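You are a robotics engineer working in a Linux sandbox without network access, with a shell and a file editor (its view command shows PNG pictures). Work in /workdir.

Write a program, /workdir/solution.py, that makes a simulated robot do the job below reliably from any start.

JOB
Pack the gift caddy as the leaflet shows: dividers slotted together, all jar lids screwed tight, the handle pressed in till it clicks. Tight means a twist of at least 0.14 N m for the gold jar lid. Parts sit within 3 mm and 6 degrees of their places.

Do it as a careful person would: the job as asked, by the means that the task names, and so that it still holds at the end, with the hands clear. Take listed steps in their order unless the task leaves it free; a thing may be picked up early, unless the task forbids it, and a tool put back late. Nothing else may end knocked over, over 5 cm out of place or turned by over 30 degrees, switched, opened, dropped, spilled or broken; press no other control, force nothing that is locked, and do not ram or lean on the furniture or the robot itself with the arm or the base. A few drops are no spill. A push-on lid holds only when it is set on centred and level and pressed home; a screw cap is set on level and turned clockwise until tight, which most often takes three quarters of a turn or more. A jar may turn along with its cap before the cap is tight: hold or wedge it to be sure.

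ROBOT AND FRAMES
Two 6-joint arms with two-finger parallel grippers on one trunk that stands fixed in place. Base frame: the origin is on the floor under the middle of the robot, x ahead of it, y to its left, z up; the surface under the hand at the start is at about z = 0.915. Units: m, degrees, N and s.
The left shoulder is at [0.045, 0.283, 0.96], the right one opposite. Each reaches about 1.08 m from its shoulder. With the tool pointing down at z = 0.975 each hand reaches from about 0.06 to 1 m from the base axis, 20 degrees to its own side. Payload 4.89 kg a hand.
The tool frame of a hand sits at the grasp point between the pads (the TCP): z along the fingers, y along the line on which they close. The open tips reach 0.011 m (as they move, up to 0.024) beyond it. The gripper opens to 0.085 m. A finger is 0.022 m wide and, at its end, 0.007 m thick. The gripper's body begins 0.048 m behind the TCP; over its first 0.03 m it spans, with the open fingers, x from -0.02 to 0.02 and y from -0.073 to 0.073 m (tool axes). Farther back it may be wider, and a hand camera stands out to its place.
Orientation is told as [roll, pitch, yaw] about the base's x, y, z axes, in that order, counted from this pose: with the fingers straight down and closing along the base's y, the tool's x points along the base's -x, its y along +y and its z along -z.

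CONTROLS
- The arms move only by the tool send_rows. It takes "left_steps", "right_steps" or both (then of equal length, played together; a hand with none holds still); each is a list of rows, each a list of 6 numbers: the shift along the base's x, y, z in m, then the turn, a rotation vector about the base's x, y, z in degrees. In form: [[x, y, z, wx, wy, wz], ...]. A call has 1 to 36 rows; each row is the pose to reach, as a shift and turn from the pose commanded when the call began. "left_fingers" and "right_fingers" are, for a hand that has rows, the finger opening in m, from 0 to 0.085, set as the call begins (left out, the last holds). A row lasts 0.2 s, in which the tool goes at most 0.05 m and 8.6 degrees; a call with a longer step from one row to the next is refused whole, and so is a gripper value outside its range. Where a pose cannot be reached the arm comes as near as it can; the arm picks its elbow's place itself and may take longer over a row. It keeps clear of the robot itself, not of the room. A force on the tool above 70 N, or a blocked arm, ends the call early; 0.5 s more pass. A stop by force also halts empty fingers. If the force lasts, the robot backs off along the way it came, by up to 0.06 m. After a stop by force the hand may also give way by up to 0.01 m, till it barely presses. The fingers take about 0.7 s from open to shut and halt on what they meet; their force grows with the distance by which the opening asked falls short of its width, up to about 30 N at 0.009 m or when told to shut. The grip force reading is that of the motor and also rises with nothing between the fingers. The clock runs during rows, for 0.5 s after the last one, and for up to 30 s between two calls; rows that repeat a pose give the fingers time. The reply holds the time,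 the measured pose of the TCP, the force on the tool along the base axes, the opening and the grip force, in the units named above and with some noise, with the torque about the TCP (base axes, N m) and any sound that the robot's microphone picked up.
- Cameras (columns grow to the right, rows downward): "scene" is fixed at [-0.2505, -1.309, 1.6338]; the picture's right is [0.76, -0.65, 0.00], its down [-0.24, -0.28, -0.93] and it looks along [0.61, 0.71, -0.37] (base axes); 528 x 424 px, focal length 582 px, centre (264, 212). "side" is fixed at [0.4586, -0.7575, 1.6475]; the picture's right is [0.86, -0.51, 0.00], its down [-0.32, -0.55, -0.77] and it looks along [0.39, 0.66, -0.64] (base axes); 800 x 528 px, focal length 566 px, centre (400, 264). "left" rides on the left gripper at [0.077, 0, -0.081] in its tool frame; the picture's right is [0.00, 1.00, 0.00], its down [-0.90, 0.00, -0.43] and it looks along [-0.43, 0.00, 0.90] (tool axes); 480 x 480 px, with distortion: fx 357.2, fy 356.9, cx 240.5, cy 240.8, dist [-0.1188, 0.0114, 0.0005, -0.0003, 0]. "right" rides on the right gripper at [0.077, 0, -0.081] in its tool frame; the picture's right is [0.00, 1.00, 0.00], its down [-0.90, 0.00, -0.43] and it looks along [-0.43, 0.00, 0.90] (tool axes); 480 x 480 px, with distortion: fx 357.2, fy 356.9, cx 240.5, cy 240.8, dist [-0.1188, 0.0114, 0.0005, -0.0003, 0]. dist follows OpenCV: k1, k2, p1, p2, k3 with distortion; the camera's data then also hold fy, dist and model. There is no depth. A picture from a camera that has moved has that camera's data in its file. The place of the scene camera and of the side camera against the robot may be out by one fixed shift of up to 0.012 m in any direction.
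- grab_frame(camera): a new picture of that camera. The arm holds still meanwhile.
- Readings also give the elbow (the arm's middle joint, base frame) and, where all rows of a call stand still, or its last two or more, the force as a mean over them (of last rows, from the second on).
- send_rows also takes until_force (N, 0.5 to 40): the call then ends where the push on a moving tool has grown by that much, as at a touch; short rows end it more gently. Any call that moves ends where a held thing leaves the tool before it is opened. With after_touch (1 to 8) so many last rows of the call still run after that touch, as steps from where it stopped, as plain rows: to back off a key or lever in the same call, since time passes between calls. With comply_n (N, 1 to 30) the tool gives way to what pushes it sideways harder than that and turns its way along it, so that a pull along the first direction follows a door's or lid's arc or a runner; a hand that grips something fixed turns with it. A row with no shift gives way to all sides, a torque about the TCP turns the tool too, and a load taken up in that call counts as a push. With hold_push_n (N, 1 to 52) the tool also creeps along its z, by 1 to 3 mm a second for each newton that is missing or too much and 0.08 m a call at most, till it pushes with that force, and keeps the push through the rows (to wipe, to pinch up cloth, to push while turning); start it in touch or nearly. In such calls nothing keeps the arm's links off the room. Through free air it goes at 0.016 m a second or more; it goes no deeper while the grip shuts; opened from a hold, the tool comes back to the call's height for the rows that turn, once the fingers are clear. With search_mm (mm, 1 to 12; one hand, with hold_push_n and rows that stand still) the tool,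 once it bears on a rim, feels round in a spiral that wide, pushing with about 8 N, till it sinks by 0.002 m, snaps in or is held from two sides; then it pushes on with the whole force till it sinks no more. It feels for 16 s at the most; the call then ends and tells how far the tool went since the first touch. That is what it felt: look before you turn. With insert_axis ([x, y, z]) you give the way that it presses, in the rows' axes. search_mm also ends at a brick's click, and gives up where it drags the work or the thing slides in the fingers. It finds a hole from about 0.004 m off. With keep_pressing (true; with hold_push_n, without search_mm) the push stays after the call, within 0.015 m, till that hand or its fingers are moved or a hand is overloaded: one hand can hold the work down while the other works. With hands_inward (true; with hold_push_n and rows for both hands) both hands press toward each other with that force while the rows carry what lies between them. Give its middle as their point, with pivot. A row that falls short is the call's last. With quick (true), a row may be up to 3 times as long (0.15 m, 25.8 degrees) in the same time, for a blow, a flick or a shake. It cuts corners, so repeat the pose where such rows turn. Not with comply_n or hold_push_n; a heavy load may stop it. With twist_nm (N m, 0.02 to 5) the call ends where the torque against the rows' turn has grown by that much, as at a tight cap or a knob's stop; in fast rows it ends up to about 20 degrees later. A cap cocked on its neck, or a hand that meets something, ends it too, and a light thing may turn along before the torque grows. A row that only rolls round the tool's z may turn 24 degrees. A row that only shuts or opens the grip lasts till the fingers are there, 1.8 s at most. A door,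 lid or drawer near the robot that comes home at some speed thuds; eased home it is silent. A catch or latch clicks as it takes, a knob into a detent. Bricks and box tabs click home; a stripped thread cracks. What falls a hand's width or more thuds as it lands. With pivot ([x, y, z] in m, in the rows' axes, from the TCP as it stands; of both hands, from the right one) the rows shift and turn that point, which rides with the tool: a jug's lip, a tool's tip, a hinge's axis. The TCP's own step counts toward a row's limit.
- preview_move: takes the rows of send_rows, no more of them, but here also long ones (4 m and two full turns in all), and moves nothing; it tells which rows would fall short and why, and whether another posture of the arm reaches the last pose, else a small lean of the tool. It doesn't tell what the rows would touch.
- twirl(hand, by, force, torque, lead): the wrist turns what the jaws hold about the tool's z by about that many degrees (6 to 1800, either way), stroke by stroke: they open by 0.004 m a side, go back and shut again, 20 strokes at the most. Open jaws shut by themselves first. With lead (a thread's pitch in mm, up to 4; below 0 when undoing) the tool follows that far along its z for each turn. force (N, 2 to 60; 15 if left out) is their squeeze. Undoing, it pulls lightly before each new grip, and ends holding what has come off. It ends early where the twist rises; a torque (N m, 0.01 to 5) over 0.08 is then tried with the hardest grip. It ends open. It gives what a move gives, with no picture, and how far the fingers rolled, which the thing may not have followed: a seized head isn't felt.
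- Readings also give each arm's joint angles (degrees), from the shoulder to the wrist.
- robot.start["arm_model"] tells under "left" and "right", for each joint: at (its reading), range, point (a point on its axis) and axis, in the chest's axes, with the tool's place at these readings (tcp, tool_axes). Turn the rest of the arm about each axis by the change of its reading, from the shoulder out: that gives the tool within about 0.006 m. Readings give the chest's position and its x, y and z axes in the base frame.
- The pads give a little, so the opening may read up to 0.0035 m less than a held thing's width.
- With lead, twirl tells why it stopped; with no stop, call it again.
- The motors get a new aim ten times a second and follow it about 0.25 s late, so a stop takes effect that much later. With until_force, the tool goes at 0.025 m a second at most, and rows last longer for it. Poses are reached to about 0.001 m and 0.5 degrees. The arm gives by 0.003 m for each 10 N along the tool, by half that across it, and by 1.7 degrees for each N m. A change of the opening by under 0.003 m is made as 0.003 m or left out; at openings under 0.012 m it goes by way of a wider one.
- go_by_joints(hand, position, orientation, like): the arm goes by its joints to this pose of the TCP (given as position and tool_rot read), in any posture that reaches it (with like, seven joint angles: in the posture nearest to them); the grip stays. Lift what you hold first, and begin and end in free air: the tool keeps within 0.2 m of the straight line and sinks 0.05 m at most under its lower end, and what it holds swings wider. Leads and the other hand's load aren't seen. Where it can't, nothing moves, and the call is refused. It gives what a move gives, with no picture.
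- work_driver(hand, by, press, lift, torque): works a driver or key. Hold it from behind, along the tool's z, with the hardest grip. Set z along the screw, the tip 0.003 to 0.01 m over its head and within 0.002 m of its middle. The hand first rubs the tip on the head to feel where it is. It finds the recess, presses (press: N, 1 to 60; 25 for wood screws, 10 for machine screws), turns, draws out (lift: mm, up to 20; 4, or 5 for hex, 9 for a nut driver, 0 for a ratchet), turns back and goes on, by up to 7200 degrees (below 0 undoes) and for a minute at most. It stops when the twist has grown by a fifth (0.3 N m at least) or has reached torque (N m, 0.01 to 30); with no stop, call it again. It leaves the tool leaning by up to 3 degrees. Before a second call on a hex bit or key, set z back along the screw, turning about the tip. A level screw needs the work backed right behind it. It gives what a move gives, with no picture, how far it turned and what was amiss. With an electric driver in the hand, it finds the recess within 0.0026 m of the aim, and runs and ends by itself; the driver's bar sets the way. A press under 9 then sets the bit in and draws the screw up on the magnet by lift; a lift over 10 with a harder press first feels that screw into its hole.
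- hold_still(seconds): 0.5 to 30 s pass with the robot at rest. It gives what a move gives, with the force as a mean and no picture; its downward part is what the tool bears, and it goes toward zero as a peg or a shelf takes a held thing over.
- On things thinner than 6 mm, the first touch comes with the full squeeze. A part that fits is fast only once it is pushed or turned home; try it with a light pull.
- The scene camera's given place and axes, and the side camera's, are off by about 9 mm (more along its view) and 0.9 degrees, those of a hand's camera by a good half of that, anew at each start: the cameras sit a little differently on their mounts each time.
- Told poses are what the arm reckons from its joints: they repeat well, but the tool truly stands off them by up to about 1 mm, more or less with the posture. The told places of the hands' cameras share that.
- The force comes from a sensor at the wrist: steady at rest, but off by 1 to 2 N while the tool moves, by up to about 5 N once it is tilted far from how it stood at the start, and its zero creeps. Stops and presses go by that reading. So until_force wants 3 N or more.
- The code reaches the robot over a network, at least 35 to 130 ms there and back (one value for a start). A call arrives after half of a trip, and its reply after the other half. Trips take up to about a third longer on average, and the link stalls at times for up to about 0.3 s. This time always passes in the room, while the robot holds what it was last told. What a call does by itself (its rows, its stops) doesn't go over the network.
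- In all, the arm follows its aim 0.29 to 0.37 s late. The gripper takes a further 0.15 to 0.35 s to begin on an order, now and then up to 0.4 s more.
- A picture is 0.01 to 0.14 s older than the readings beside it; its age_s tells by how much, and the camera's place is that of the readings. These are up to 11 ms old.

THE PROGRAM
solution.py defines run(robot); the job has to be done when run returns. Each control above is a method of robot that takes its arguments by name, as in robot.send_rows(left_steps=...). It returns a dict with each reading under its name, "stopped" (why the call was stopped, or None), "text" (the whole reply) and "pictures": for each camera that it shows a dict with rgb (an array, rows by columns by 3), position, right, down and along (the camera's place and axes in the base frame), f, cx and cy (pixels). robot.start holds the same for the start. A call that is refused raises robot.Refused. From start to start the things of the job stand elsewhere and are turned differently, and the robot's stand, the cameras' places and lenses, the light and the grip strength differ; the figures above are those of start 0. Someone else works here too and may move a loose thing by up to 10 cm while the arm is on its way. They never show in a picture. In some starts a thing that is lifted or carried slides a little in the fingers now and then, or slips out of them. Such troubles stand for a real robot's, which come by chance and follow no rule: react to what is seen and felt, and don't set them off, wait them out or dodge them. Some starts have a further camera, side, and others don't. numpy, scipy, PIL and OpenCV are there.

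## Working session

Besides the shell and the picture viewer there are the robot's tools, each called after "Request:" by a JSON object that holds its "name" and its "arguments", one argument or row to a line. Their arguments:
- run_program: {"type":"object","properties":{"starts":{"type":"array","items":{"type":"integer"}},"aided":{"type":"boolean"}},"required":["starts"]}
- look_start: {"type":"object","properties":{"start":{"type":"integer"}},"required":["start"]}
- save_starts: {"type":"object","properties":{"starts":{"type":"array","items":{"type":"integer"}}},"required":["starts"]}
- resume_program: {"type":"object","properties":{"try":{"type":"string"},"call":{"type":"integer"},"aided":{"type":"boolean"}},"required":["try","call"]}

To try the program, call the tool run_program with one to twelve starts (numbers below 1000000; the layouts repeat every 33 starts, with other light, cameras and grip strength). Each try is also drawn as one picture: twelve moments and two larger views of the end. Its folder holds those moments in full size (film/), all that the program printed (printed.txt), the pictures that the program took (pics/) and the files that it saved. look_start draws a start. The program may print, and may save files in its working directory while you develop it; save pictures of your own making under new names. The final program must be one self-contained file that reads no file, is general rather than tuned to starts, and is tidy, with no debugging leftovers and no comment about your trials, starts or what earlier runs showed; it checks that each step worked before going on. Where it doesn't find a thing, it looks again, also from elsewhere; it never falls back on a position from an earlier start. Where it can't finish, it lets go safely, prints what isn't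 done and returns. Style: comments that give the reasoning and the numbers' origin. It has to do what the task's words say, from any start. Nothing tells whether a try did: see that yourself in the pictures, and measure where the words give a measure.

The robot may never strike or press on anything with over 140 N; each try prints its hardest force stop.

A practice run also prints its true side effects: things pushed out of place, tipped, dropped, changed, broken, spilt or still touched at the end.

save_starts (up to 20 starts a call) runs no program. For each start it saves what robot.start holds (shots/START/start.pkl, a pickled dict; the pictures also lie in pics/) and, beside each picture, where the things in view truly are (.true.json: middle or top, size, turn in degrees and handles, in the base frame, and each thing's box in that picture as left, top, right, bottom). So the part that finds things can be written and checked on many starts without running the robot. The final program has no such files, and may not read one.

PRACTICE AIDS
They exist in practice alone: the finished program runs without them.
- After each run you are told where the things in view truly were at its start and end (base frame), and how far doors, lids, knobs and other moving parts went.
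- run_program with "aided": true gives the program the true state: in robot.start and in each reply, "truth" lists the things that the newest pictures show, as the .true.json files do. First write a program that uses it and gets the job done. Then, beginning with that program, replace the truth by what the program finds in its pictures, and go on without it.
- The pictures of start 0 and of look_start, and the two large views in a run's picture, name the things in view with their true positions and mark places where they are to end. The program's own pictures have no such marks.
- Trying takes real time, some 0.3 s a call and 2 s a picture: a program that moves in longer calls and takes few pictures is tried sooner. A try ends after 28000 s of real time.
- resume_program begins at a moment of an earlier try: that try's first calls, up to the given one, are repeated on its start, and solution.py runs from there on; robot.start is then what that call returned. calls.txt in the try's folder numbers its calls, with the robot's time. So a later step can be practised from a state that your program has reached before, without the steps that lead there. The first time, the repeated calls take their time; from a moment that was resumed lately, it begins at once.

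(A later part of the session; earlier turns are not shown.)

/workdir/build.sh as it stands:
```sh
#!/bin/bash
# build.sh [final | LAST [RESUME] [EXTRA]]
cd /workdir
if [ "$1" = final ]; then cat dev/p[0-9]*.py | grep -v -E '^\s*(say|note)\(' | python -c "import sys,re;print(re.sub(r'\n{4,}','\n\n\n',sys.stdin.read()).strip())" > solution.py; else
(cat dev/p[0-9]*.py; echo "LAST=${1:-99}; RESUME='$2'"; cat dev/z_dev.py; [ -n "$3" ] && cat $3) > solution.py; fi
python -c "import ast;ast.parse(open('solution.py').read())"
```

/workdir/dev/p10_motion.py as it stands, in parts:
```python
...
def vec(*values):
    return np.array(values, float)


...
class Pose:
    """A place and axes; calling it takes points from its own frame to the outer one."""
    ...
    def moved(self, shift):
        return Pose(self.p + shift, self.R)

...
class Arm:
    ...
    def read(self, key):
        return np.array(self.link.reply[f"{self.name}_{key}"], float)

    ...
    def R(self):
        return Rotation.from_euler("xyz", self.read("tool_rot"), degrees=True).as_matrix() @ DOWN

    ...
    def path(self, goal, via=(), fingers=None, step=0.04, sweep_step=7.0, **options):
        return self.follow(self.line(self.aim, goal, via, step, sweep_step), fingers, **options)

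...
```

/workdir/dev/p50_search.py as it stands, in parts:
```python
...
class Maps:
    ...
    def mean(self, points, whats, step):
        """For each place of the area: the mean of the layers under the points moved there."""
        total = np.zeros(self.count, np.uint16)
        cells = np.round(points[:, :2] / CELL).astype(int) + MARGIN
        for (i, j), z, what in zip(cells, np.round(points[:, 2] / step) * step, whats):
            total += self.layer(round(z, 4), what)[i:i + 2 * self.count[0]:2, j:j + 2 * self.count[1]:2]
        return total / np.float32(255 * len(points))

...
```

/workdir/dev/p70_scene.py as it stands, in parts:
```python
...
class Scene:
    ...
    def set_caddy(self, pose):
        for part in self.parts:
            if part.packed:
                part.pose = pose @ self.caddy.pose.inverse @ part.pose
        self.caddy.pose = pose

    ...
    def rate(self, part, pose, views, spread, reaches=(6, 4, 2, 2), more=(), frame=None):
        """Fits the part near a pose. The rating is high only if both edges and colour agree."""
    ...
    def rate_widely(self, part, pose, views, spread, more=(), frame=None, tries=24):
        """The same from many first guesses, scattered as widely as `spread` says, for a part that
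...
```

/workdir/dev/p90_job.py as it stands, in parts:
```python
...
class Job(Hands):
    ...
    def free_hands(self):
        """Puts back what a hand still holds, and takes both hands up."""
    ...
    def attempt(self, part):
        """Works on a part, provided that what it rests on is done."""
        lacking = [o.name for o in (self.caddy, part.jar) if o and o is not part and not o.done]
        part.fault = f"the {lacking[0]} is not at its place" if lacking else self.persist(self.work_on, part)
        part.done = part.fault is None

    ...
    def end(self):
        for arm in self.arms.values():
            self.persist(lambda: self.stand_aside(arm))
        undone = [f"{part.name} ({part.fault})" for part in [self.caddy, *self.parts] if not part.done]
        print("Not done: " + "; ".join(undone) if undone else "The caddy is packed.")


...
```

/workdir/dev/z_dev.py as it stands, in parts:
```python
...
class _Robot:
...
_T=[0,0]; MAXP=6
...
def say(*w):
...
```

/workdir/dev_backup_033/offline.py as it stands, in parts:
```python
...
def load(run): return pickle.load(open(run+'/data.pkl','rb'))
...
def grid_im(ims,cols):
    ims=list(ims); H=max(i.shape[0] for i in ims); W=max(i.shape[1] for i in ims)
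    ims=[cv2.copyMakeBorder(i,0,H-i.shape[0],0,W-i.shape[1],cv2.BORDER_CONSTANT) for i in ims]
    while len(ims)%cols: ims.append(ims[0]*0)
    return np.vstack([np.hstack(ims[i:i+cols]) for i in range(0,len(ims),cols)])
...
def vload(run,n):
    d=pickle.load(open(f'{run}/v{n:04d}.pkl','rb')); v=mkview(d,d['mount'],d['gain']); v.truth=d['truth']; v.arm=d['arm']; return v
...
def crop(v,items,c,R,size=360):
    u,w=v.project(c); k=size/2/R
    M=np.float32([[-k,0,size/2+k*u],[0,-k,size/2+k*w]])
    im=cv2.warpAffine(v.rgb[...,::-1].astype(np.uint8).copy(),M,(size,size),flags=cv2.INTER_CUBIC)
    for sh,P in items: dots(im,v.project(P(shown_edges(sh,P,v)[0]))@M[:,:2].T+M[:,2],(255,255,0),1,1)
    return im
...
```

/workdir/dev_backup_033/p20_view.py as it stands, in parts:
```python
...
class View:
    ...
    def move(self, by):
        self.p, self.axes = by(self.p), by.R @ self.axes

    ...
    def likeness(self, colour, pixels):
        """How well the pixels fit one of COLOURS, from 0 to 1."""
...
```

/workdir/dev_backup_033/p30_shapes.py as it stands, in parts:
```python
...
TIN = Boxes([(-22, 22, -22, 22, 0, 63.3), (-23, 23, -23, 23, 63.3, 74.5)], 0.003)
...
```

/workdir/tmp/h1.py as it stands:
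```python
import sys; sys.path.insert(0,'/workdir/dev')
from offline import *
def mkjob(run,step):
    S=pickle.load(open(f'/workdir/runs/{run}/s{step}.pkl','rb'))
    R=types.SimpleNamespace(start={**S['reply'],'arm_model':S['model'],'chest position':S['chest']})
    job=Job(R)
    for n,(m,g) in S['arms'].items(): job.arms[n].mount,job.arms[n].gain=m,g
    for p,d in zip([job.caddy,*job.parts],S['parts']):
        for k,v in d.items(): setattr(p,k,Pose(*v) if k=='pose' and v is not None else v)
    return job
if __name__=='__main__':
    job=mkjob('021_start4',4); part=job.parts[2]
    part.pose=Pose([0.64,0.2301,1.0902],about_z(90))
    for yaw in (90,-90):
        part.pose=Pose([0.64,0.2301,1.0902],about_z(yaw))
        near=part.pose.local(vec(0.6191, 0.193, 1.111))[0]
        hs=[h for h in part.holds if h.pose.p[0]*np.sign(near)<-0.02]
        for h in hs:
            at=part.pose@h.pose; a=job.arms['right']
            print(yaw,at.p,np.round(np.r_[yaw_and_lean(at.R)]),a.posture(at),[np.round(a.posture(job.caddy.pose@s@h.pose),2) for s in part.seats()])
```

View /workdir/tmp/a.png

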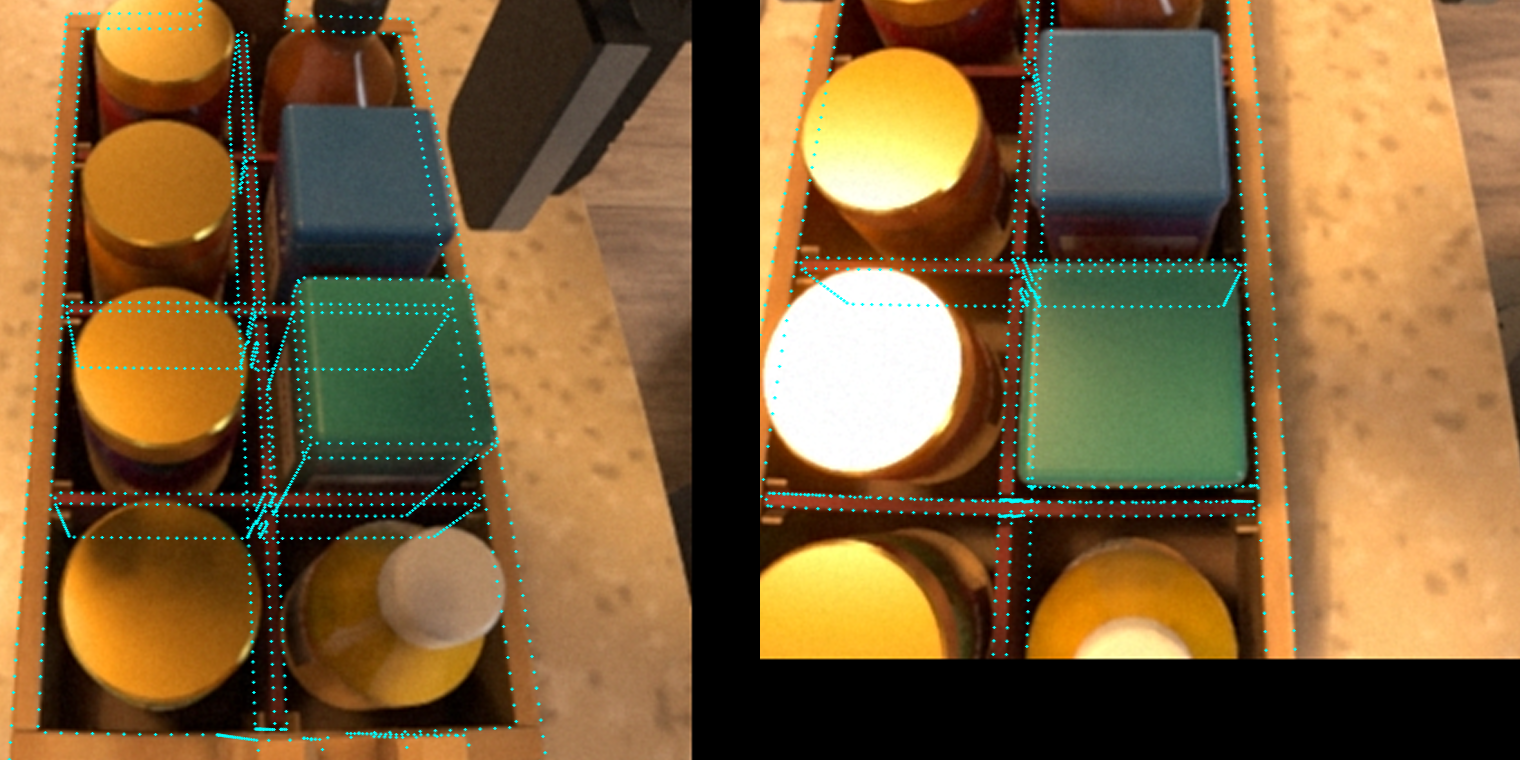

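```bash
cd /workdir && python - <<'E'
import glob,re,numpy as np,collections
E=collections.defaultdict(list)
for d in sorted(glob.glob('runs/026*')+glob.glob('runs/031*')+glob.glob('runs/033*')):
    L=open(d+'/log.txt').read().splitlines(); name=None; seen=collections.Counter()
    for i,l in enumerate(L):
        m=re.match(r'#\d+ packed (.*) r=(\S+)',l)
        if m: name,r=m[1],m[2]
        if 'seat error' in l:
            e=[float(x) for x in l.split('[')[1].split(']')[0].split()][:2]; tw=float(l.split()[-1])
            if 'divider' in name or name=='handle': continue
            E[name.split()[-1] if 'lid' not in name else 'lid'].append(np.hypot(*e))
            if np.hypot(*e)>1.8 or tw>3.5:
                nxt=L[i+1][:80] if 'plan' in L[i+1] else 'no plan'
                print(d[5:],name,r,np.round(e,1),round(tw,1),'|',nxt)
for k,v in E.items(): print(k,len(v),np.round(np.percentile(v,[50,90,99]),2))
E
```

```text
026_start100 lid 1 0.69 [ 1.5 -3.2] 0.0 | #387 plan lid 1 0.0100 right [31.  0. -0.  0.] [31.  0. -0.  0.] 0
026_start100 lid 2 0.67 [ 2.9 -2.2] 0.0 | #445 plan lid 2 1.6200 right [44. -6.  6.  0.] [44. -6.  6.  0.] 0
026_start100 lid 2 0.62 [ 1.7 -1.1] 0.0 | #457 plan lid 2 0.2100 right [38.  0. -0.  0.] [38.  0. -0.  0.] 0
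026_start100 lid 4 0.46 [5.2 4.6] 0.0 | #607 plan lid 4 3.5000 right [91.  0. -0.  0.] [91.  0. -0.  0.] 0
026_start100 tea tin 0.71 [-0.1 -2.3] 0.3 | #636 plan tea tin 26.4600 right [90.  0. -0.  0.] [90. -0.  0.  0.] 0
026_start100 tea tin 0.59 [ 0.3 -1.8] 0.3 | no plan
026_start100 tea tin 0.50 [-0.  -2.4] 0.3 | no plan
026_start100 maple syrup 0.73 [-0.5 -1.8] 0.0 | #649 plan maple syrup 0.4600 right [-31.   0.  -0.   0.] [-31.   0.  -0.   0.] 0
026_start100 lid 2 0.60 [ 1.7 -1.1] 0.0 | #669 plan lid 2 0.4500 right [38.  0. -0.  0.] [38.  0. -0.  0.] 0
026_start100 lid 3 0.64 [ 1.8 -1. ] 0.0 | #683 plan lid 3 4.5900 right [41. -5.  6.  0.] [41. -5.  6.  0.] 0
026_start102 lid 4 0.57 [-0.9  2.1] 0.0 | #619 plan lid 4 3.6300 right [-29.   0.  -0.   0.] [-29.   0.  -0.   0.] 0
026_start105 apricot jar 0.32 [ 2.4 -0.2] 0.0 | #291 plan apricot jar 0.0300 right [41.  0. -0.  0.] [41.  0. -0.  0.] 0
026_start105 blueberry jar 0.30 [ 2.1 -0.5] 0.0 | #323 plan blueberry jar 3.8000 right [40.  0. -0.  0.] [40.  0. -0.  0.] 0
026_start105 blueberry jar 0.34 [ 1.7 -0.7] 0.0 | #335 plan blueberry jar 4.0700 right [40.  0. -0.  0.] [40.  0. -0.  0.] 0
026_start105 lid 1 0.65 [ 2.7 -1. ] 0.0 | #445 plan lid 1 0.0300 right [35.  0. -0.  0.] [35.  0. -0.  0.] 0
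026_start105 lid 3 0.51 [ 3.8 -1.2] 0.0 | #569 plan lid 3 4.5700 right [40. -5.  6.  0.] [40. -5.  6.  0.] 0
026_start105 lid 4 0.54 [3.6 2.6] 0.0 | #635 plan lid 4 3.6000 right [96.  0. -0.  0.] [96.  0. -0.  0.] 0
026_start105 cocoa tin 0.62 [ 1.8 -0.4] 0.3 | no plan
026_start105 cocoa tin 0.63 [ 1.8 -0.3] 0.2 | no plan
026_start105 cocoa tin 0.61 [ 1.8 -0.2] 0.2 | no plan
026_start105 lid 3 0.60 [ 1.8 -0.7] 0.0 | #693 plan lid 3 6.4400 right [-39.   0.  -0.   0.] [-39.   0.  -0.   0.] 0
026_start105 lid 3 0.60 [-0.2  1.8] 0.0 | #705 plan lid 3 7.2600 right [ 43. -11.  12.   0.] [ 43. -11.  12.   0.] 0
026_start109 honey 0.66 [0.2 2.2] 0.0 | #241 plan honey 3.0000 right [40.  0. -0.  0.] [40.  0. -0.  0.] 0
026_start109 lid 3 0.67 [ 4.5 -1. ] 0.0 | #510 plan lid 3 3.6500 right [40.  0. -0.  0.] [40.  0. -0.  0.] 0
026_start109 lid 4 0.57 [1.2 4.1] 0.0 | #580 plan lid 4 3.6000 right [96.  0. -0.  0.] [96.  0. -0.  0.] 0
031_start113 lid 1 0.69 [ 1.9 -0.2] 0.0 | #446 plan lid 1 0.0600 right [41.  0. -0.  0.] [41.  0. -0.  0.] 0
031_start113 lid 3 0.75 [2.9 1.3] 0.0 | #564 plan lid 3 4.5200 right [41. -5.  6.  0.] [41. -5.  6.  0.] 0
031_start113 lid 4 0.91 [0.1 2.9] 0.0 | #635 plan lid 4 3.5100 right [91.  0. -0.  0.] [91.  0. -0.  0.] 0
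031_start114 cocoa tin 0.66 [0.6 2.1] 0.6 | #196 plan cocoa tin 0.0800 left [-0.  0. -0.  0.] [ 0.  0.  0. -0.] 0
031_start114 tea tin 0.59 [-2.4  0.2] 0.7 | #228 plan tea tin 3.5900 left [-89.   0.  -0.   0.] [-90.   0.   0.  -0.] 0
031_start114 lid 1 0.76 [ 1.  -1.8] 0.0 | #413 plan lid 1 0.0300 right [35.  0. -0.  0.] [35.  0. -0.  0.] 0
031_start114 lid 2 0.71 [ 1.8 -2.1] 0.0 | #472 plan lid 2 2.3900 right [35. -5.  7.  0.] [35. -5.  7.  0.] 0
031_start114 lid 3 0.67 [ 1.1 -2.5] 0.0 | #539 plan lid 3 5.2500 right [-38.   0.  -0.   0.] [-38.   0.  -0.   0.] 0
031_start114 lid 4 0.65 [1.4 1.2] 0.0 | #610 plan lid 4 3.5400 right [92.  0. -0.  0.] [92.  0. -0.  0.] 0
031_start115 lid 1 0.64 [2.3 0.6] 0.0 | #400 plan lid 1 0.0700 right [43.  0. -0.  0.] [43.  0. -0.  0.] 0
031_start115 lid 2 0.66 [ 3.2 -1.6] 0.0 | #477 plan lid 2 0.4200 right [44.  0. -0.  0.] [44.  0. -0.  0.] 0
031_start115 lid 3 0.55 [ 5.1 -1.1] 0.0 | #537 plan lid 3 4.6000 right [44. -6.  6.  0.] [44. -6.  6.  0.] 0
031_start115 lid 4 0.43 [0.5 2.2] 0.0 | #609 plan lid 4 3.5600 right [94.  0. -0.  0.] [94.  0. -0.  0.] 0
031_start117 tea tin 0.61 [0.5 1.8] 0.4 | #189 plan tea tin 3.6100 left [-90.   0.  -0.   0.] [-90.  -0.  -0.   0.] 0
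031_start117 lid 1 0.74 [2. 2.] 0.0 | #389 plan lid 1 0.0600 right [40.  0. -0.  0.] [40.  0. -0.  0.] 0
031_start117 lid 2 0.78 [2.9 0.1] 0.0 | #449 plan lid 2 0.8400 right [35.  0. -0.  0.] [35.  0. -0.  0.] 0
031_start117 lid 3 0.71 [2.3 0.8] 0.0 | #508 plan lid 3 3.9300 right [40.  0. -0.  0.] [40.  0. -0.  0.] 0
031_start117 lid 4 0.55 [-0.1  4.1] 0.0 | #580 plan lid 4 3.6100 right [95.  0. -0.  0.] [95.  0. -0.  0.] 0
031_start128 lid 2 0.56 [ 2.3 -1.2] 0.0 | #435 plan lid 2 0.3500 right [41.  0. -0.  0.] [41.  0. -0.  0.] 0
031_start128 lid 3 0.71 [ 2.1 -0.3] 0.0 | #494 plan lid 3 4.3300 right [41. -5.  6.  0.] [41. -5.  6.  0.] 0
031_start130 maple syrup 0.43 [ 1.3 -1.5] 0.0 | #252 plan maple syrup 0.5500 right [-35.   0.  -0.   0.] [-35.   0.  -0.   0.] 0
031_start130 lid 1 0.40 [ 4.7 -1.8] 0.0 | #475 plan lid 1 0.0300 right [36.  0. -0.  0.] [36.  0. -0.  0.] 0
031_start130 lid 2 0.30 [ 4.7 -3.4] 0.0 | #534 plan lid 2 0.6000 right [36.  0. -0.  0.] [36.  0. -0.  0.] 0
031_start130 lid 3 0.54 [ 3.7 -0.9] 0.0 | #593 plan lid 3 4.0200 right [36.  0. -0.  0.] [36.  0. -0.  0.] 0
031_start130 lid 4 0.20 [0.1 2.9] 0.0 | #665 plan lid 4 3.5300 right [91.  0. -0.  0.] [91.  0. -0.  0.] 0
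031_start130 lid 4 0.32 [ 1.8 -0.8] 0.0 | #679 plan lid 4 3.5300 right [92.  0. -0.  0.] [92.  0. -0.  0.] 0
033_start131 honey 0.41 [ 4.1 -5.2] 0.0 | #248 plan honey 3.0000 right [39.  0. -0.  0.] [39.  0. -0.  0.] 0
033_start131 honey 0.46 [ 1.9 -1.3] 0.0 | #260 plan honey 3.0000 right [33.  0. -0.  0.] [33.  0. -0.  0.] 0
033_start131 honey 0.53 [ 1.2 -1.7] 0.0 | #272 plan honey 3.0000 right [41.  0. -0.  0.] [41.  0. -0.  0.] 0
033_start131 lid 3 0.61 [0.1 1.9] 0.0 | #570 plan lid 3 3.4300 right [39.  0. -0.  0.] [39.  0. -0.  0.] 0
033_start131 lid 4 0.64 [-2.4  1.2] 0.0 | #647 plan lid 4 3.8900 right [-39.   0.  -0.   0.] [-39.   0.  -0.   0.] 0
033_start132 cocoa tin 0.49 [1.8 0.4] 1.1 | #170 plan cocoa tin 0.0900 left [ 1.  0. -0.  0.] [ 0.  0. -0.  0.] 0
033_start132 maple syrup 0.67 [-0.4 -2. ] 0.0 | #223 plan maple syrup 0.4600 right [-31.   0.  -0.   0.] [-31.   0.  -0.   0.] 0
033_start132 honey 0.60 [-0.2  1.9] 0.0 | #255 plan honey 3.0000 right [40.  0. -0.  0.] [40.  0. -0.  0.] 0
033_start132 lid 2 0.59 [3.8 1.3] 0.0 | #448 plan lid 2 1.4300 right [42. -5.  6.  0.] [42. -5.  6.  0.] 0
033_start132 lid 3 0.55 [4.3 1.2] 0.0 | #507 plan lid 3 3.2700 right [39.  0. -0.  0.] [39.  0. -0.  0.] 0
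033_start132 lid 4 0.51 [4.6 2.8] 0.0 | #575 plan lid 4 3.6000 right [96.  0. -0.  0.] [96.  0. -0.  0.] 0
033_start133 maple syrup 0.73 [ 1.4 -1.2] 0.0 | #243 plan maple syrup 0.4500 right [-30.   0.  -0.   0.] [-30.   0.  -0.   0.] 0
033_start133 lid 1 0.81 [ 1.8 -1.9] 0.0 | #411 plan lid 1 0.0500 right [39.  0. -0.  0.] [39.  0. -0.  0.] 0
033_start133 lid 2 0.58 [ 2.3 -1. ] 0.0 | #470 plan lid 2 1.4400 right [41. -5.  6.  0.] [41. -5.  6.  0.] 0
033_start133 lid 3 0.75 [ 3.7 -0.2] 0.0 | #529 plan lid 3 3.3800 right [40.  0. -0.  0.] [40.  0. -0.  0.] 0
033_start133 lid 4 0.61 [3.3 0.2] 0.0 | #594 plan lid 4 3.5000 right [90.  0. -0.  0.] [90.  0. -0.  0.] 0
033_start134 lid 2 0.81 [ 1.9 -2. ] 0.0 | #416 plan lid 2 1.0300 right [39.  0. -0.  0.] [39.  0. -0.  0.] 0
033_start136 lid 2 0.81 [ 1.8 -0.1] 0.0 | #432 plan lid 2 1.1300 right [39.  0. -0.  0.] [39.  0. -0.  0.] 0
033_start136 lid 3 0.64 [ 3.8 -0.1] 0.0 | #507 plan lid 3 3.0900 right [39.  0. -0.  0.] [39.  0. -0.  0.] 0
033_start137 lid 1 0.81 [ 2.  -0.1] 0.0 | #382 plan lid 1 0.0600 right [40.  0. -0.  0.] [40.  0. -0.  0.] 0
033_start137 lid 3 0.68 [4.  0.5] 0.0 | #488 plan lid 3 3.2400 right [40.  0. -0.  0.] [40.  0. -0.  0.] 0
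tin 77 [0.98 1.82 2.41]
syrup 36 [1.1  1.71 2.04]
honey 37 [1.04 2.02 5.06]
jar 66 [1.02 1.44 2.25]
lid 169 [1.33 3.59 5.52]
```

```bash
cd /workdir/tmp && cat > t3.py <<'E'
from h1 import *
import glob,re
def cases():
    for d in sorted(glob.glob('/workdir/runs/031*')+glob.glob('/workdir/runs/033*')+glob.glob('/workdir/runs/026*')):
        run=os.path.basename(d); L=open(d+'/log.txt').read().splitlines()
        i0=[i for i,l in enumerate(L) if '==== step 18 ' in l]
        i1=[i for i,l in enumerate(L) if '==== step 25 ' in l]
        if not i0 or not i1: continue
        seg=L[i0[0]:i1[0]]
        if any('TROUBLE' in l or 'plan' in l for l in seg): continue
        job=mkjob(run,18); V={}
        for l in seg:
            m=re.match(r'#(\d+) packed (.*) r=',l)
            if m and os.path.exists(f'{d}/v{int(m[1]):04d}.pkl'): V[m[2]]=vload(d,int(m[1]))
        for v in V.values():
            pose,r=job.rate(job.caddy,job.caddy.pose,[v],(0.002, 0.002, 0.0008, 0.1, 0.1, 0.5), (8, 5, 3, 2, 2, 2))
            v.move(job.caddy.pose@pose.inverse)
        yield run,job,V
SP=(0.003, 0.003, 0.001, 0.1, 0.1, 3)
if __name__=='__main__':
  out=[]
  for run,job,V in cases():
    row=[]
    for part in job.parts:
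        if part.name in V:
            ref,r=job.rate_widely(part,part.pose,list(V.values()),SP,tries=6)
            e=[]
            for k in range(4):
                prior=ref.moved(np.r_[np.random.default_rng(k).normal(size=2)*0.0007,0])
                p,r1=job.rate_widely(part,prior,[V[part.name]],SP,tries=12)
                q,r2=job.rate(part,prior,[V[part.name]],0.6*vec(*SP),(3,2,2))
                e.append([np.linalg.norm((x.p-ref.p)[:2])*1000 for x in (p,q)])
            out.append((part.name.split()[-1] if 'lid' not in part.name else 'lid',*np.max(e,0)))
            row.append(f'{part.name[:5]} {out[-1][1]:.1f}/{out[-1][2]:.1f}')
    print(run,' '.join(row),flush=True)
E
time python t3.py
```

```text
026_start102 cocoa 1.1/0.3 tea t 0.8/1.7 maple 0.5/0.5 honey 0.6/0.5 lid 1 1.0/1.4 lid 2 0.5/1.3
026_start109 cocoa 1.0/2.0 tea t 0.7/2.1 maple 0.2/0.2 honey 0.6/0.5 lid 1 1.2/1.3 lid 2 1.2/1.5 lid 3 1.3/1.4
031_start113 cocoa 0.4/1.7 tea t 0.4/1.6 maple 0.2/0.3 honey 0.6/1.7 lid 1 1.3/1.3 lid 2 0.7/1.1 lid 3 0.5/0.6
031_start114 cocoa 0.8/2.3 tea t 0.6/1.8 maple 0.4/1.2 honey 0.5/1.6 lid 1 1.2/1.3 lid 2 0.6/1.5 lid 3 0.9/0.9
031_start115 cocoa 0.8/0.5 tea t 2.2/1.0 maple 0.4/0.5 honey 0.6/1.4 lid 1 1.2/1.3 lid 2 0.9/1.3 lid 3 0.7/0.8
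031_start117 cocoa 1.2/1.4 tea t 0.5/1.2 maple 0.3/0.3 honey 0.3/1.8 lid 1 0.7/1.2 lid 2 0.3/0.8 lid 3 0.3/0.5
031_start128 cocoa 1.1/0.6 tea t 0.5/1.2 maple 0.2/0.4 honey 0.6/0.6 lid 1 0.3/1.6 lid 2 0.7/1.1 lid 3 0.3/0.9
031_start130 cocoa 0.9/0.2 tea t 1.4/1.4 maple 0.5/0.6 honey 1.0/2.4 lid 1 1.5/1.6 lid 2 1.3/1.8 lid 3 0.8/0.9
033_start131 cocoa 0.6/2.1 tea t 0.3/1.9 maple 0.3/0.3 lid 1 0.5/1.2 lid 2 0.9/0.6 lid 3 0.4/0.4
033_start132 cocoa 1.7/1.5 tea t 1.1/0.9 maple 0.4/0.5 honey 0.9/0.7 lid 1 0.4/1.4 lid 2 1.0/1.6 lid 3 0.9/1.0
033_start133 cocoa 0.6/2.2 tea t 0.3/2.1 maple 0.4/0.4 honey 0.5/0.4 lid 1 1.1/1.2 lid 2 0.9/1.7 lid 3 0.5/1.0
033_start134 cocoa 0.4/2.2 tea t 0.2/2.2 maple 0.3/0.4 honey 0.5/0.5 lid 1 0.5/1.2 lid 2 0.8/1.7 lid 3 0.3/1.9
033_start136 cocoa 0.9/1.0 tea t 0.7/1.2 maple 0.3/0.4 honey 0.4/1.8 lid 1 1.2/1.2 lid 2 0.7/0.8 lid 3 0.6/0.7
033_start137 cocoa 0.6/0.6 tea t 0.4/1.2 maple 0.3/0.3 honey 0.4/0.3 lid 1 1.0/1.1 lid 2 0.3/1.8 lid 3 0.2/1.4
real	1m14.403s
user	1m13.643s
sys	0m0.155s
```

```bash
cd /workdir && cat > dev/x12.py <<'E'
def run(robot):
    global _R
    _R=R=_Robot(robot)
    S=pickle.load(open('/workdir/runs/033_start134/s17.pkl','rb')); Q=pickle.load(open('/workdir/tmp/r144.pkl','rb'))
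    R.start={**S['reply'],**R.start,'arm_model':S['model'],'chest position':S['chest']}
    job=Job(R)
    for h,(m,g) in Q['M'].items(): job.arms[h].mount,job.arms[h].gain=m,g
    job.caddy.pose=Pose(*Q['caddy']); job.caddy.sure=job.caddy.done=True
    for p in job.parts[:-1]: p.pose=job.caddy.pose@p.seat; p.packed=p.done=p.sure=True; p.origin=p.pose
    for p in job.parts[12:16]: p.tight=True; p.turned=260
    insp=Job.inspect
    for k,err in CASES:
        todo=[err]
        def fake(self,arm,part):
            insp(self,arm,part)
            say('truth',[(t['name'][:9],t['centre'],t['tilt']) for t in _R.truth if any(w in t['name'] for w in ('tin','blueb','apri'))])
            if todo: part.pose=(self.caddy.pose@part.seat).moved(vec(*todo.pop(),0)/1000)
        Job.inspect=fake; _T[:]=0,0
        say('==== case',k,err)
        try: job.attempt(job.parts[k])
        except _Skip: job.free_hands()
        say('fault',job.parts[k].fault)
    job.end()
E
cp dev/x12.py tmp/x12a.py; echo "CASES=[(4,(-1.3,2.5))]" >> tmp/x12a.py; ./build.sh 99 "" tmp/x12a.py
```

```text
(no output)
```

Request:
{"name": "resume_program", "arguments": {
  "try": "035_start144",
  "call": 590,
  "aided": true
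}}

```text
start 144: the program ran to its end; ended at 1361 s after 14 calls; force stops 0; side effects: none; picture: runs/036_start144/film.png
truly, at the start (base frame, m): pine gift caddy middle [0.779, 0.195, 0.983], turned -62.0 degrees; long card divider middle [0.901, 0.597, 0.945], turned -84.0 degrees; short card divider middle [0.834, 0.66, 0.945], turned -84.0 degrees; short card divider middle [0.779, 0.654, 0.945], turned -84.0 degrees; short card divider middle [0.724, 0.649, 0.945], turned -84.0 degrees; strawberry jam jar middle [0.831, -0.239, 0.957], turned -81.0 degrees; apricot jam jar middle [0.81, -0.1, 0.957], turned -81.0 degrees; blueberry jam jar middle [0.849, -0.336, 0.957], turned -89.0 degrees; mint jelly jar middle [0.821, -0.169, 0.957], turned -81.0 degrees; maple syrup bottle middle [0.89, -0.123, 0.97], turned -81.0 degrees; blue tea tin middle [0.777, 0.508, 0.962], turned -84.0 degrees; teal cocoa tin middle [0.853, 0.516, 0.962], turned -84.0 degrees; honey bottle middle [0.931, -0.293, 0.97], turned 20.0 degrees; gold jar lid middle [0.739, -0.111, 0.93], turned -81.0 degrees; gold jar lid middle [0.75, -0.181, 0.93], turned -81.0 degrees; gold jar lid middle [0.76, -0.25, 0.93], turned -81.0 degrees
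truly, at the end (base frame, m): pine gift caddy middle [0.586, 0.028, 0.983], turned 89.0 degrees; long card divider middle [0.586, 0.028, 0.944], turned 89.0 degrees; short card divider middle [0.586, 0.028, 0.944], turned 179.0 degrees; short card divider middle [0.586, 0.088, 0.944], turned 179.0 degrees; short card divider middle [0.585, -0.032, 0.944], turned 179.0 degrees; strawberry jam jar middle [0.615, -0.062, 0.956], turned -52.0 degrees; apricot jam jar middle [0.617, -0.001, 0.956], turned -56.0 degrees; blueberry jam jar middle [0.612, 0.057, 0.956], turned -50.0 degrees; mint jelly jar middle [0.617, 0.118, 0.956], turned -125.0 degrees; maple syrup bottle middle [0.555, -0.063, 0.969], turned -101.0 degrees; blue tea tin middle [0.556, -0.002, 0.961], turned 179.0 degrees; teal cocoa tin middle [0.557, 0.059, 0.961], turned -91.0 degrees; honey bottle middle [0.557, 0.119, 0.969], turned 59.0 degrees; gold jar lid middle [0.615, -0.062, 0.986], turned 13.0 degrees; gold jar lid middle [0.617, 0.118, 0.986], turned 91.0 degrees; gold jar lid middle [0.617, -0.001, 0.986], turned 67.0 degrees
Not done: handle (None)
```

```bash
cd /workdir && cut -c1-330 runs/036_start144/log.txt; cat tmp/rp.py | head -20; cd tmp; python rp.py 036_start144 1 14 right; head -20 ../runs/036_start144/calls.txt | tr '\n' ';'; tail -15 ../runs/036_start144/calls.txt | tr '\n' ';'
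```

```text
#0 ==== case 4 (-1.3, 2.5)
#3 own caddy r=0.74 [0.5858 0.0276 0.9136] 89.5 t0.1 err [-0.2 -0.3 -2.1] 0.5 tilt 0
#3 packed cocoa tin r=0.52 [0.5562 0.0601 0.9227] 89.4 t0.0 err [-0.8  1.1 -1. ] 0.4 tilt 0
#3 truth [('apricot j', [0.617, -0.001, 0.956], 0), ('blueberry', [0.617, 0.058, 0.956], 0), ('blue tea ', [0.556, -0.002, 0.961], 0), ('teal coco', [0.557, 0.059, 0.961], 0)]
#3 seat error [-1.3  2.5  0. ] 0.0000
#3 plan cocoa tin 31.1100 right [89. -0.  0.  0.] [89. -0.  0.  0.] 0
#9   STOP stopped in row 8 (right hand): the force on the tool changed by as much as was asked; the commanded pose now lies on the row's line, as far along as the tool got
#9 TROUBLE Trouble('the way to the cocoa tin is blocked') t 1351.7000
#13 own caddy r=0.64 [0.5854 0.0287 0.9139] 89.4 t0.0 err [-0.6  0.7 -1.8] 0.4 tilt 0
#13 packed cocoa tin r=0.53 [0.5527 0.0587 0.9239] 89.3 t0.1 err [-4.2 -0.2  0.2] 0.3 tilt 0
#13 truth [('apricot j', [0.617, -0.001, 0.956], 0), ('blueberry', [0.612, 0.057, 0.956], 0), ('blue tea ', [0.556, -0.002, 0.961], 0), ('teal coco', [0.557, 0.059, 0.961], 0)]
#13 seat error [-2.5413 -0.2309  0.    ] 0.1569
#13 fault None
# rp.py run a b hand : short table of replies
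import sys,re,glob
run=glob.glob(f'/workdir/runs/{sys.argv[1]}*')[0]; a,b=int(sys.argv[2]),int(sys.argv[3]); h=sys.argv[4]
for blk in open(run+'/replies.txt').read().split('\n#'):
    n=int(blk.lstrip('#').split()[0])
    if a<=n<=b and 'grab_frame' not in blk.split('\n')[0]:
        g=lambda k:(re.search(h+'_'+k+r'[^:]*: (.*)',blk) or [0,''])[1].replace(' ','')
        print(blk.split('\n')[0].replace("'",'').replace('send_rows ','').replace(h+'_','')[:95],'|',g('position'),g('tool_rot'),'F',g('wrist_force'),'T',g('ft_torque'),g('width'))
#1 {left_steps: 16, left_fingers: 0.085} | [0.6167,0.0734,1.0982] [0.1,-0.1,-90.2] F [0.6,0.1,-0.1] T [-0.01,0.1,-0.01] 0.0853
2 {steps: 4, fingers: 0.085} | [0.555,0.0126,1.0904] [0.2,0.0,-90.7] F [1.4,0.1,-0.5] T [0.0,0.21,-0.01] 0.0853
4 {steps: 23} | [0.5545,0.048,1.0898] [-0.1,0.0,43.6] F [1.1,-0.2,-0.4] T [0.04,0.16,0.0] 0.0853
5 {steps: 11} | [0.5542,0.0603,1.09] [0.1,0.0,89.2] F [1.1,-0.1,-0.5] T [0.03,0.16,-0.02] 0.0853
6 {steps: 3} | [0.5548,0.0607,1.0379] [0.1,0.0,89.2] F [1.2,-0.2,-0.5] T [0.05,0.17,-0.02] 0.0853
7 {steps: 2, fingers: 0.063} | [0.5548,0.0606,1.0381] [0.1,0.0,89.2] F [1.0,-0.3,-0.4] T [0.05,0.15,-0.01] 0.0632
8 {steps: 2, until_force: 5} | [0.5548,0.0607,1.0228] [0.1,0.0,89.7] F [1.4,0.0,-0.1] T [0.0,0.2,-0.01] 0.0632
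9 {steps: 9, until_force: 4.0} | [0.5548,0.0607,1.0035] [0.0,0.0,89.7] F [0.8,-0.2,-0.1] T [0.04,0.13,-0.01] 0.0632
10 {steps: 2, fingers: 0.07020000000000001} | [0.5547,0.0607,1.0035] [0.1,0.0,89.7] F [0.8,0.0,-1.0] T [0.02,0.16,-0.01] 0.07
11 {steps: 4} | [0.5538,0.0602,1.0904] [0.0,0.0,89.7] F [0.6,0.0,-0.9] T [0.02,0.09,-0.02] 0.0704
12 {steps: 3, fingers: 0.085} | [0.5546,0.1049,1.0896] [0.0,0.0,89.2] F [1.0,0.0,-0.9] T [0.03,0.14,-0.02] 0.0853
14 {steps: 19, fingers: 0.085} | [0.4597,-0.4202,1.2003] [-0.1,0.3,0.1] F [0.9,-0.2,-0.6] T [0.03,0.14,-0.01] 0.0853
1 4.7 s send_rows;2 4.7 s grab_frame;3 9.0 s send_rows;4 9.1 s grab_frame;5 10.8 s send_rows;6 10.8 s grab_frame;7 12.5 s send_rows;8 12.6 s grab_frame;9 17.5 s send_rows;10 17.6 s grab_frame;11 23.5 s send_rows;12 23.6 s grab_frame;13 27.9 s send_rows;14 27.9 s grab_frame;15 29.6 s send_rows;16 29.7 s grab_frame;17 31.4 s send_rows;18 31.5 s grab_frame;19 36.4 s send_rows;20 36.4 s grab_frame;590 1330.8 s grab_frame;591 1335.1 s send_rows;592 1336.6 s send_rows;593 1336.7 s grab_frame;594 1342.5 s send_rows;595 1345.3 s send_rows;596 1346.6 s send_rows;597 1348.1 s send_rows;598 1349.5 s send_rows;599 1351.7 s send_rows;600 1353.2 s send_rows;601 1354.6 s send_rows;602 1355.9 s send_rows;603 1356.0 s grab_frame;604 1360.7 s send_rows;
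```

```bash
cd /workdir/tmp && cat > t4.py <<'E'
from h1 import *
Q=pickle.load(open('r144.pkl','rb'))
job=mkjob('033_start134',17)
job.set_caddy(Pose(*Q['caddy']))
for p in job.parts[:-1]: p.pose=job.caddy.pose@p.seat; p.packed=p.done=True
part=job.parts[4]; SP=(0.003, 0.003, 0.001, 0.1, 0.1, 3)
if __name__=='__main__':
  ims=[]
  for n in (3,13):
    v=vload('/workdir/runs/036_start144',n)
    pose,r=job.rate(job.caddy,job.caddy.pose,[v],(0.002, 0.002, 0.0008, 0.1, 0.1, 0.5), (8, 5, 3, 2, 2, 2)); job.set_caddy(pose)
    seat=job.caddy.pose@part.seat; F={}
    for dx in range(-5,6):
        for dy in range(-4,5,2):
            p,r=job.rate(part,seat.moved(vec(dx,dy,0)/1000),[v],0.6*vec(*SP),(8,5,3,2))
            F[tuple(np.round((p.p-seat.p)[:2]*2000)/2)]=p,round(r,2)
    print(n,sorted([(f[1],float(k[0]),float(k[1])) for k,f in F.items()],reverse=True)[:12])
    p=seat.moved(vec(-2.5,-0.2,1.9)/1000) if n==13 else max(F.values(),key=lambda f:f[1])[0]
    ims+=[crop(v,[],seat([0,0,.06]),85,400),crop(v,[(TIN,p)],seat([0,0,.06]),85,400),crop(v,[(TIN,seat.moved(vec(1.2,.5,0)/1000))],seat([0,0,.06]),85,400)]
  cv2.imwrite('a.png',grid_im(ims,3))
E
python t4.py
```

```text
3 [(np.float64(0.34), -2.0, 2.0), (np.float64(0.33), 0.5, 2.0), (np.float64(0.33), -2.0, 2.5), (np.float64(0.32), 0.5, 1.5), (np.float64(0.3), 1.0, 2.0), (np.float64(0.27), 4.5, 2.0), (np.float64(0.24), 1.0, 1.5), (np.float64(0.21), -1.5, 0.5), (np.float64(0.18), 1.0, 1.0), (np.float64(0.17), -2.0, 1.0), (np.float64(0.15), -1.5, 1.0), (np.float64(0.14), 0.5, -1.5)]
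13 [(np.float64(0.41), 0.5, -0.0), (np.float64(0.41), -0.0, -0.0), (np.float64(0.4), 0.5, -0.5), (np.float64(0.4), -3.0, -0.0), (np.float64(0.39), 1.0, -0.0), (np.float64(0.38), -0.0, -0.5), (np.float64(0.37), 1.0, -0.5), (np.float64(0.32), -0.0, -4.5), (np.float64(0.31), 3.5, -0.0), (np.float64(0.3), 3.5, -0.5), (np.float64(0.28), 0.5, -4.5), (np.float64(0.28), -3.0, -4.5)]
```

View /workdir/tmp/a.png

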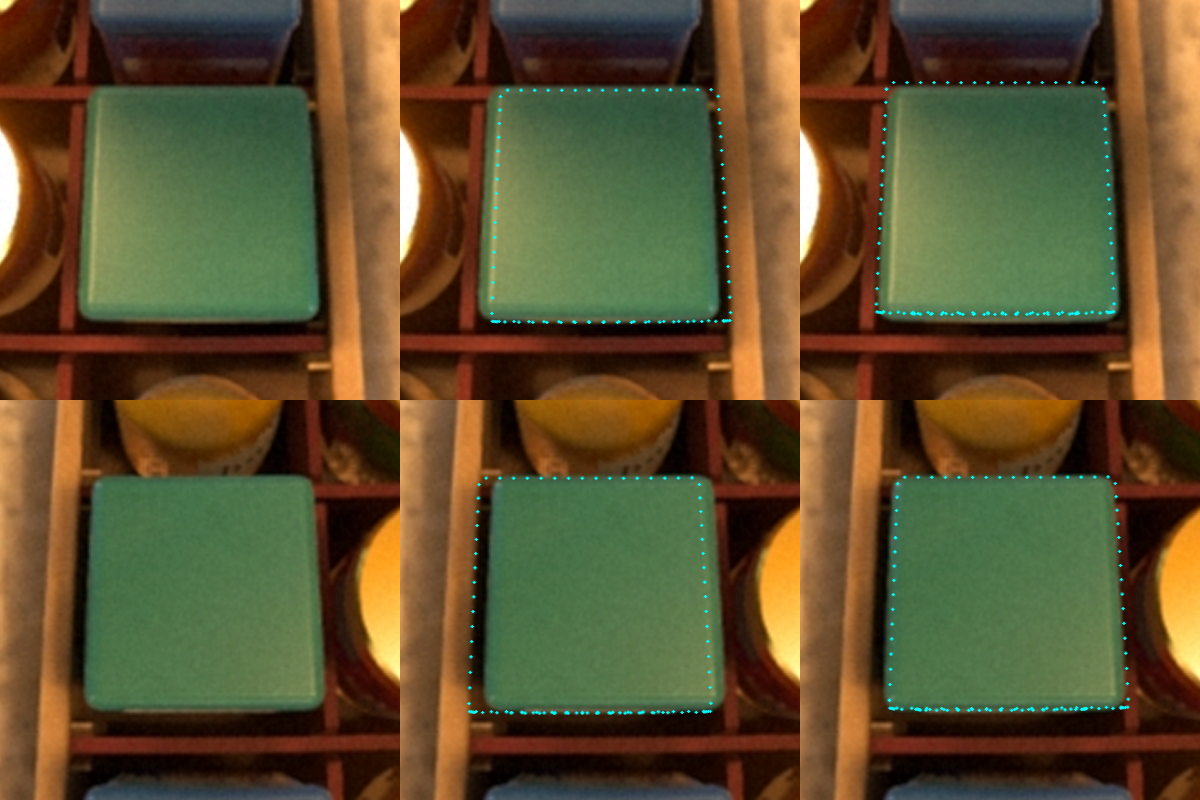

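```bash
cd /workdir/tmp && cat > t5.py <<'E'
from t3 import *
import copy
def only(self,colour):
    view=copy.copy(self); h,w=self.rgb.shape[:2]
    view.tones=np.dstack([np.float32(25)*self.likeness(colour,np.dstack(np.meshgrid(range(w),range(h))).astype(float))]*3).astype(np.float32)
    return view
def test(job,part,v,ref):
    e=[]; w=only(v,part.colour)
    for k in range(5):
        prior=ref.moved(np.r_[np.random.default_rng(k).normal(size=2)*0.002,0])
        F=[job.rate_widely(part,prior,vs,SP,tries=12) for vs in ([v],[v,w],[w])]
        e.append([np.linalg.norm((f[0].p-ref.p)[:2])*1000 for f in F]+[-f[1] for f in F])
    m=np.max(e,0); return m[:3],-m[3:]
import t4
job=t4.job; part=t4.part
for n in (3,13):
    v=vload('/workdir/runs/036_start144',n)
    pose,r=job.rate(job.caddy,job.caddy.pose,[v],(0.002, 0.002, 0.0008, 0.1, 0.1, 0.5), (8, 5, 3, 2, 2, 2)); job.set_caddy(pose)
    print(n,*[np.round(x,2) for x in test(job,part,v,(job.caddy.pose@part.seat).moved(vec(.7,.8,0)/1000))])
out={}
for run,job,V in cases():
    for part in job.parts:
        if part.name in V and part.name not in('lid 1','maple syrup'):
            ref,r=job.rate_widely(part,part.pose,list(V.values()),SP,tries=6)
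            out.setdefault(part.name,[]).append(np.r_[test(job,part,V[part.name],ref)])
for k,a in out.items():
    a=np.array(a); print(k,'mean',np.round(a[:,:3].mean(0),2),'max',np.round(a[:,:3].max(0),2),'min rating',np.round(a[:,3:].min(0),2))
E
time python t5.py
```

```text
3 [3.98 3.81 1.04] [0.27 0.28 0.76]
13 [8.52 0.73 0.64] [0.46 0.52 0.79]
cocoa tin mean [2.56 0.74 0.7 ] max [9.67 1.16 0.99] min rating [0.16 0.46 0.34]
tea tin mean [1.94 0.56 0.53] max [8.62 1.08 0.96] min rating [0.16 0.44 0.32]
honey mean [0.6  0.62 2.13] max [1.   0.86 8.64] min rating [0.36 0.09 0.  ]
lid 2 mean [0.84 0.56 0.5 ] max [2.02 1.01 0.98] min rating [0.21 0.55 0.67]
lid 3 mean [0.61 0.4  0.37] max [1.32 0.88 0.82] min rating [0.44 0.63 0.76]
real	2m19.033s
user	2m18.236s
sys	0m0.185s
```

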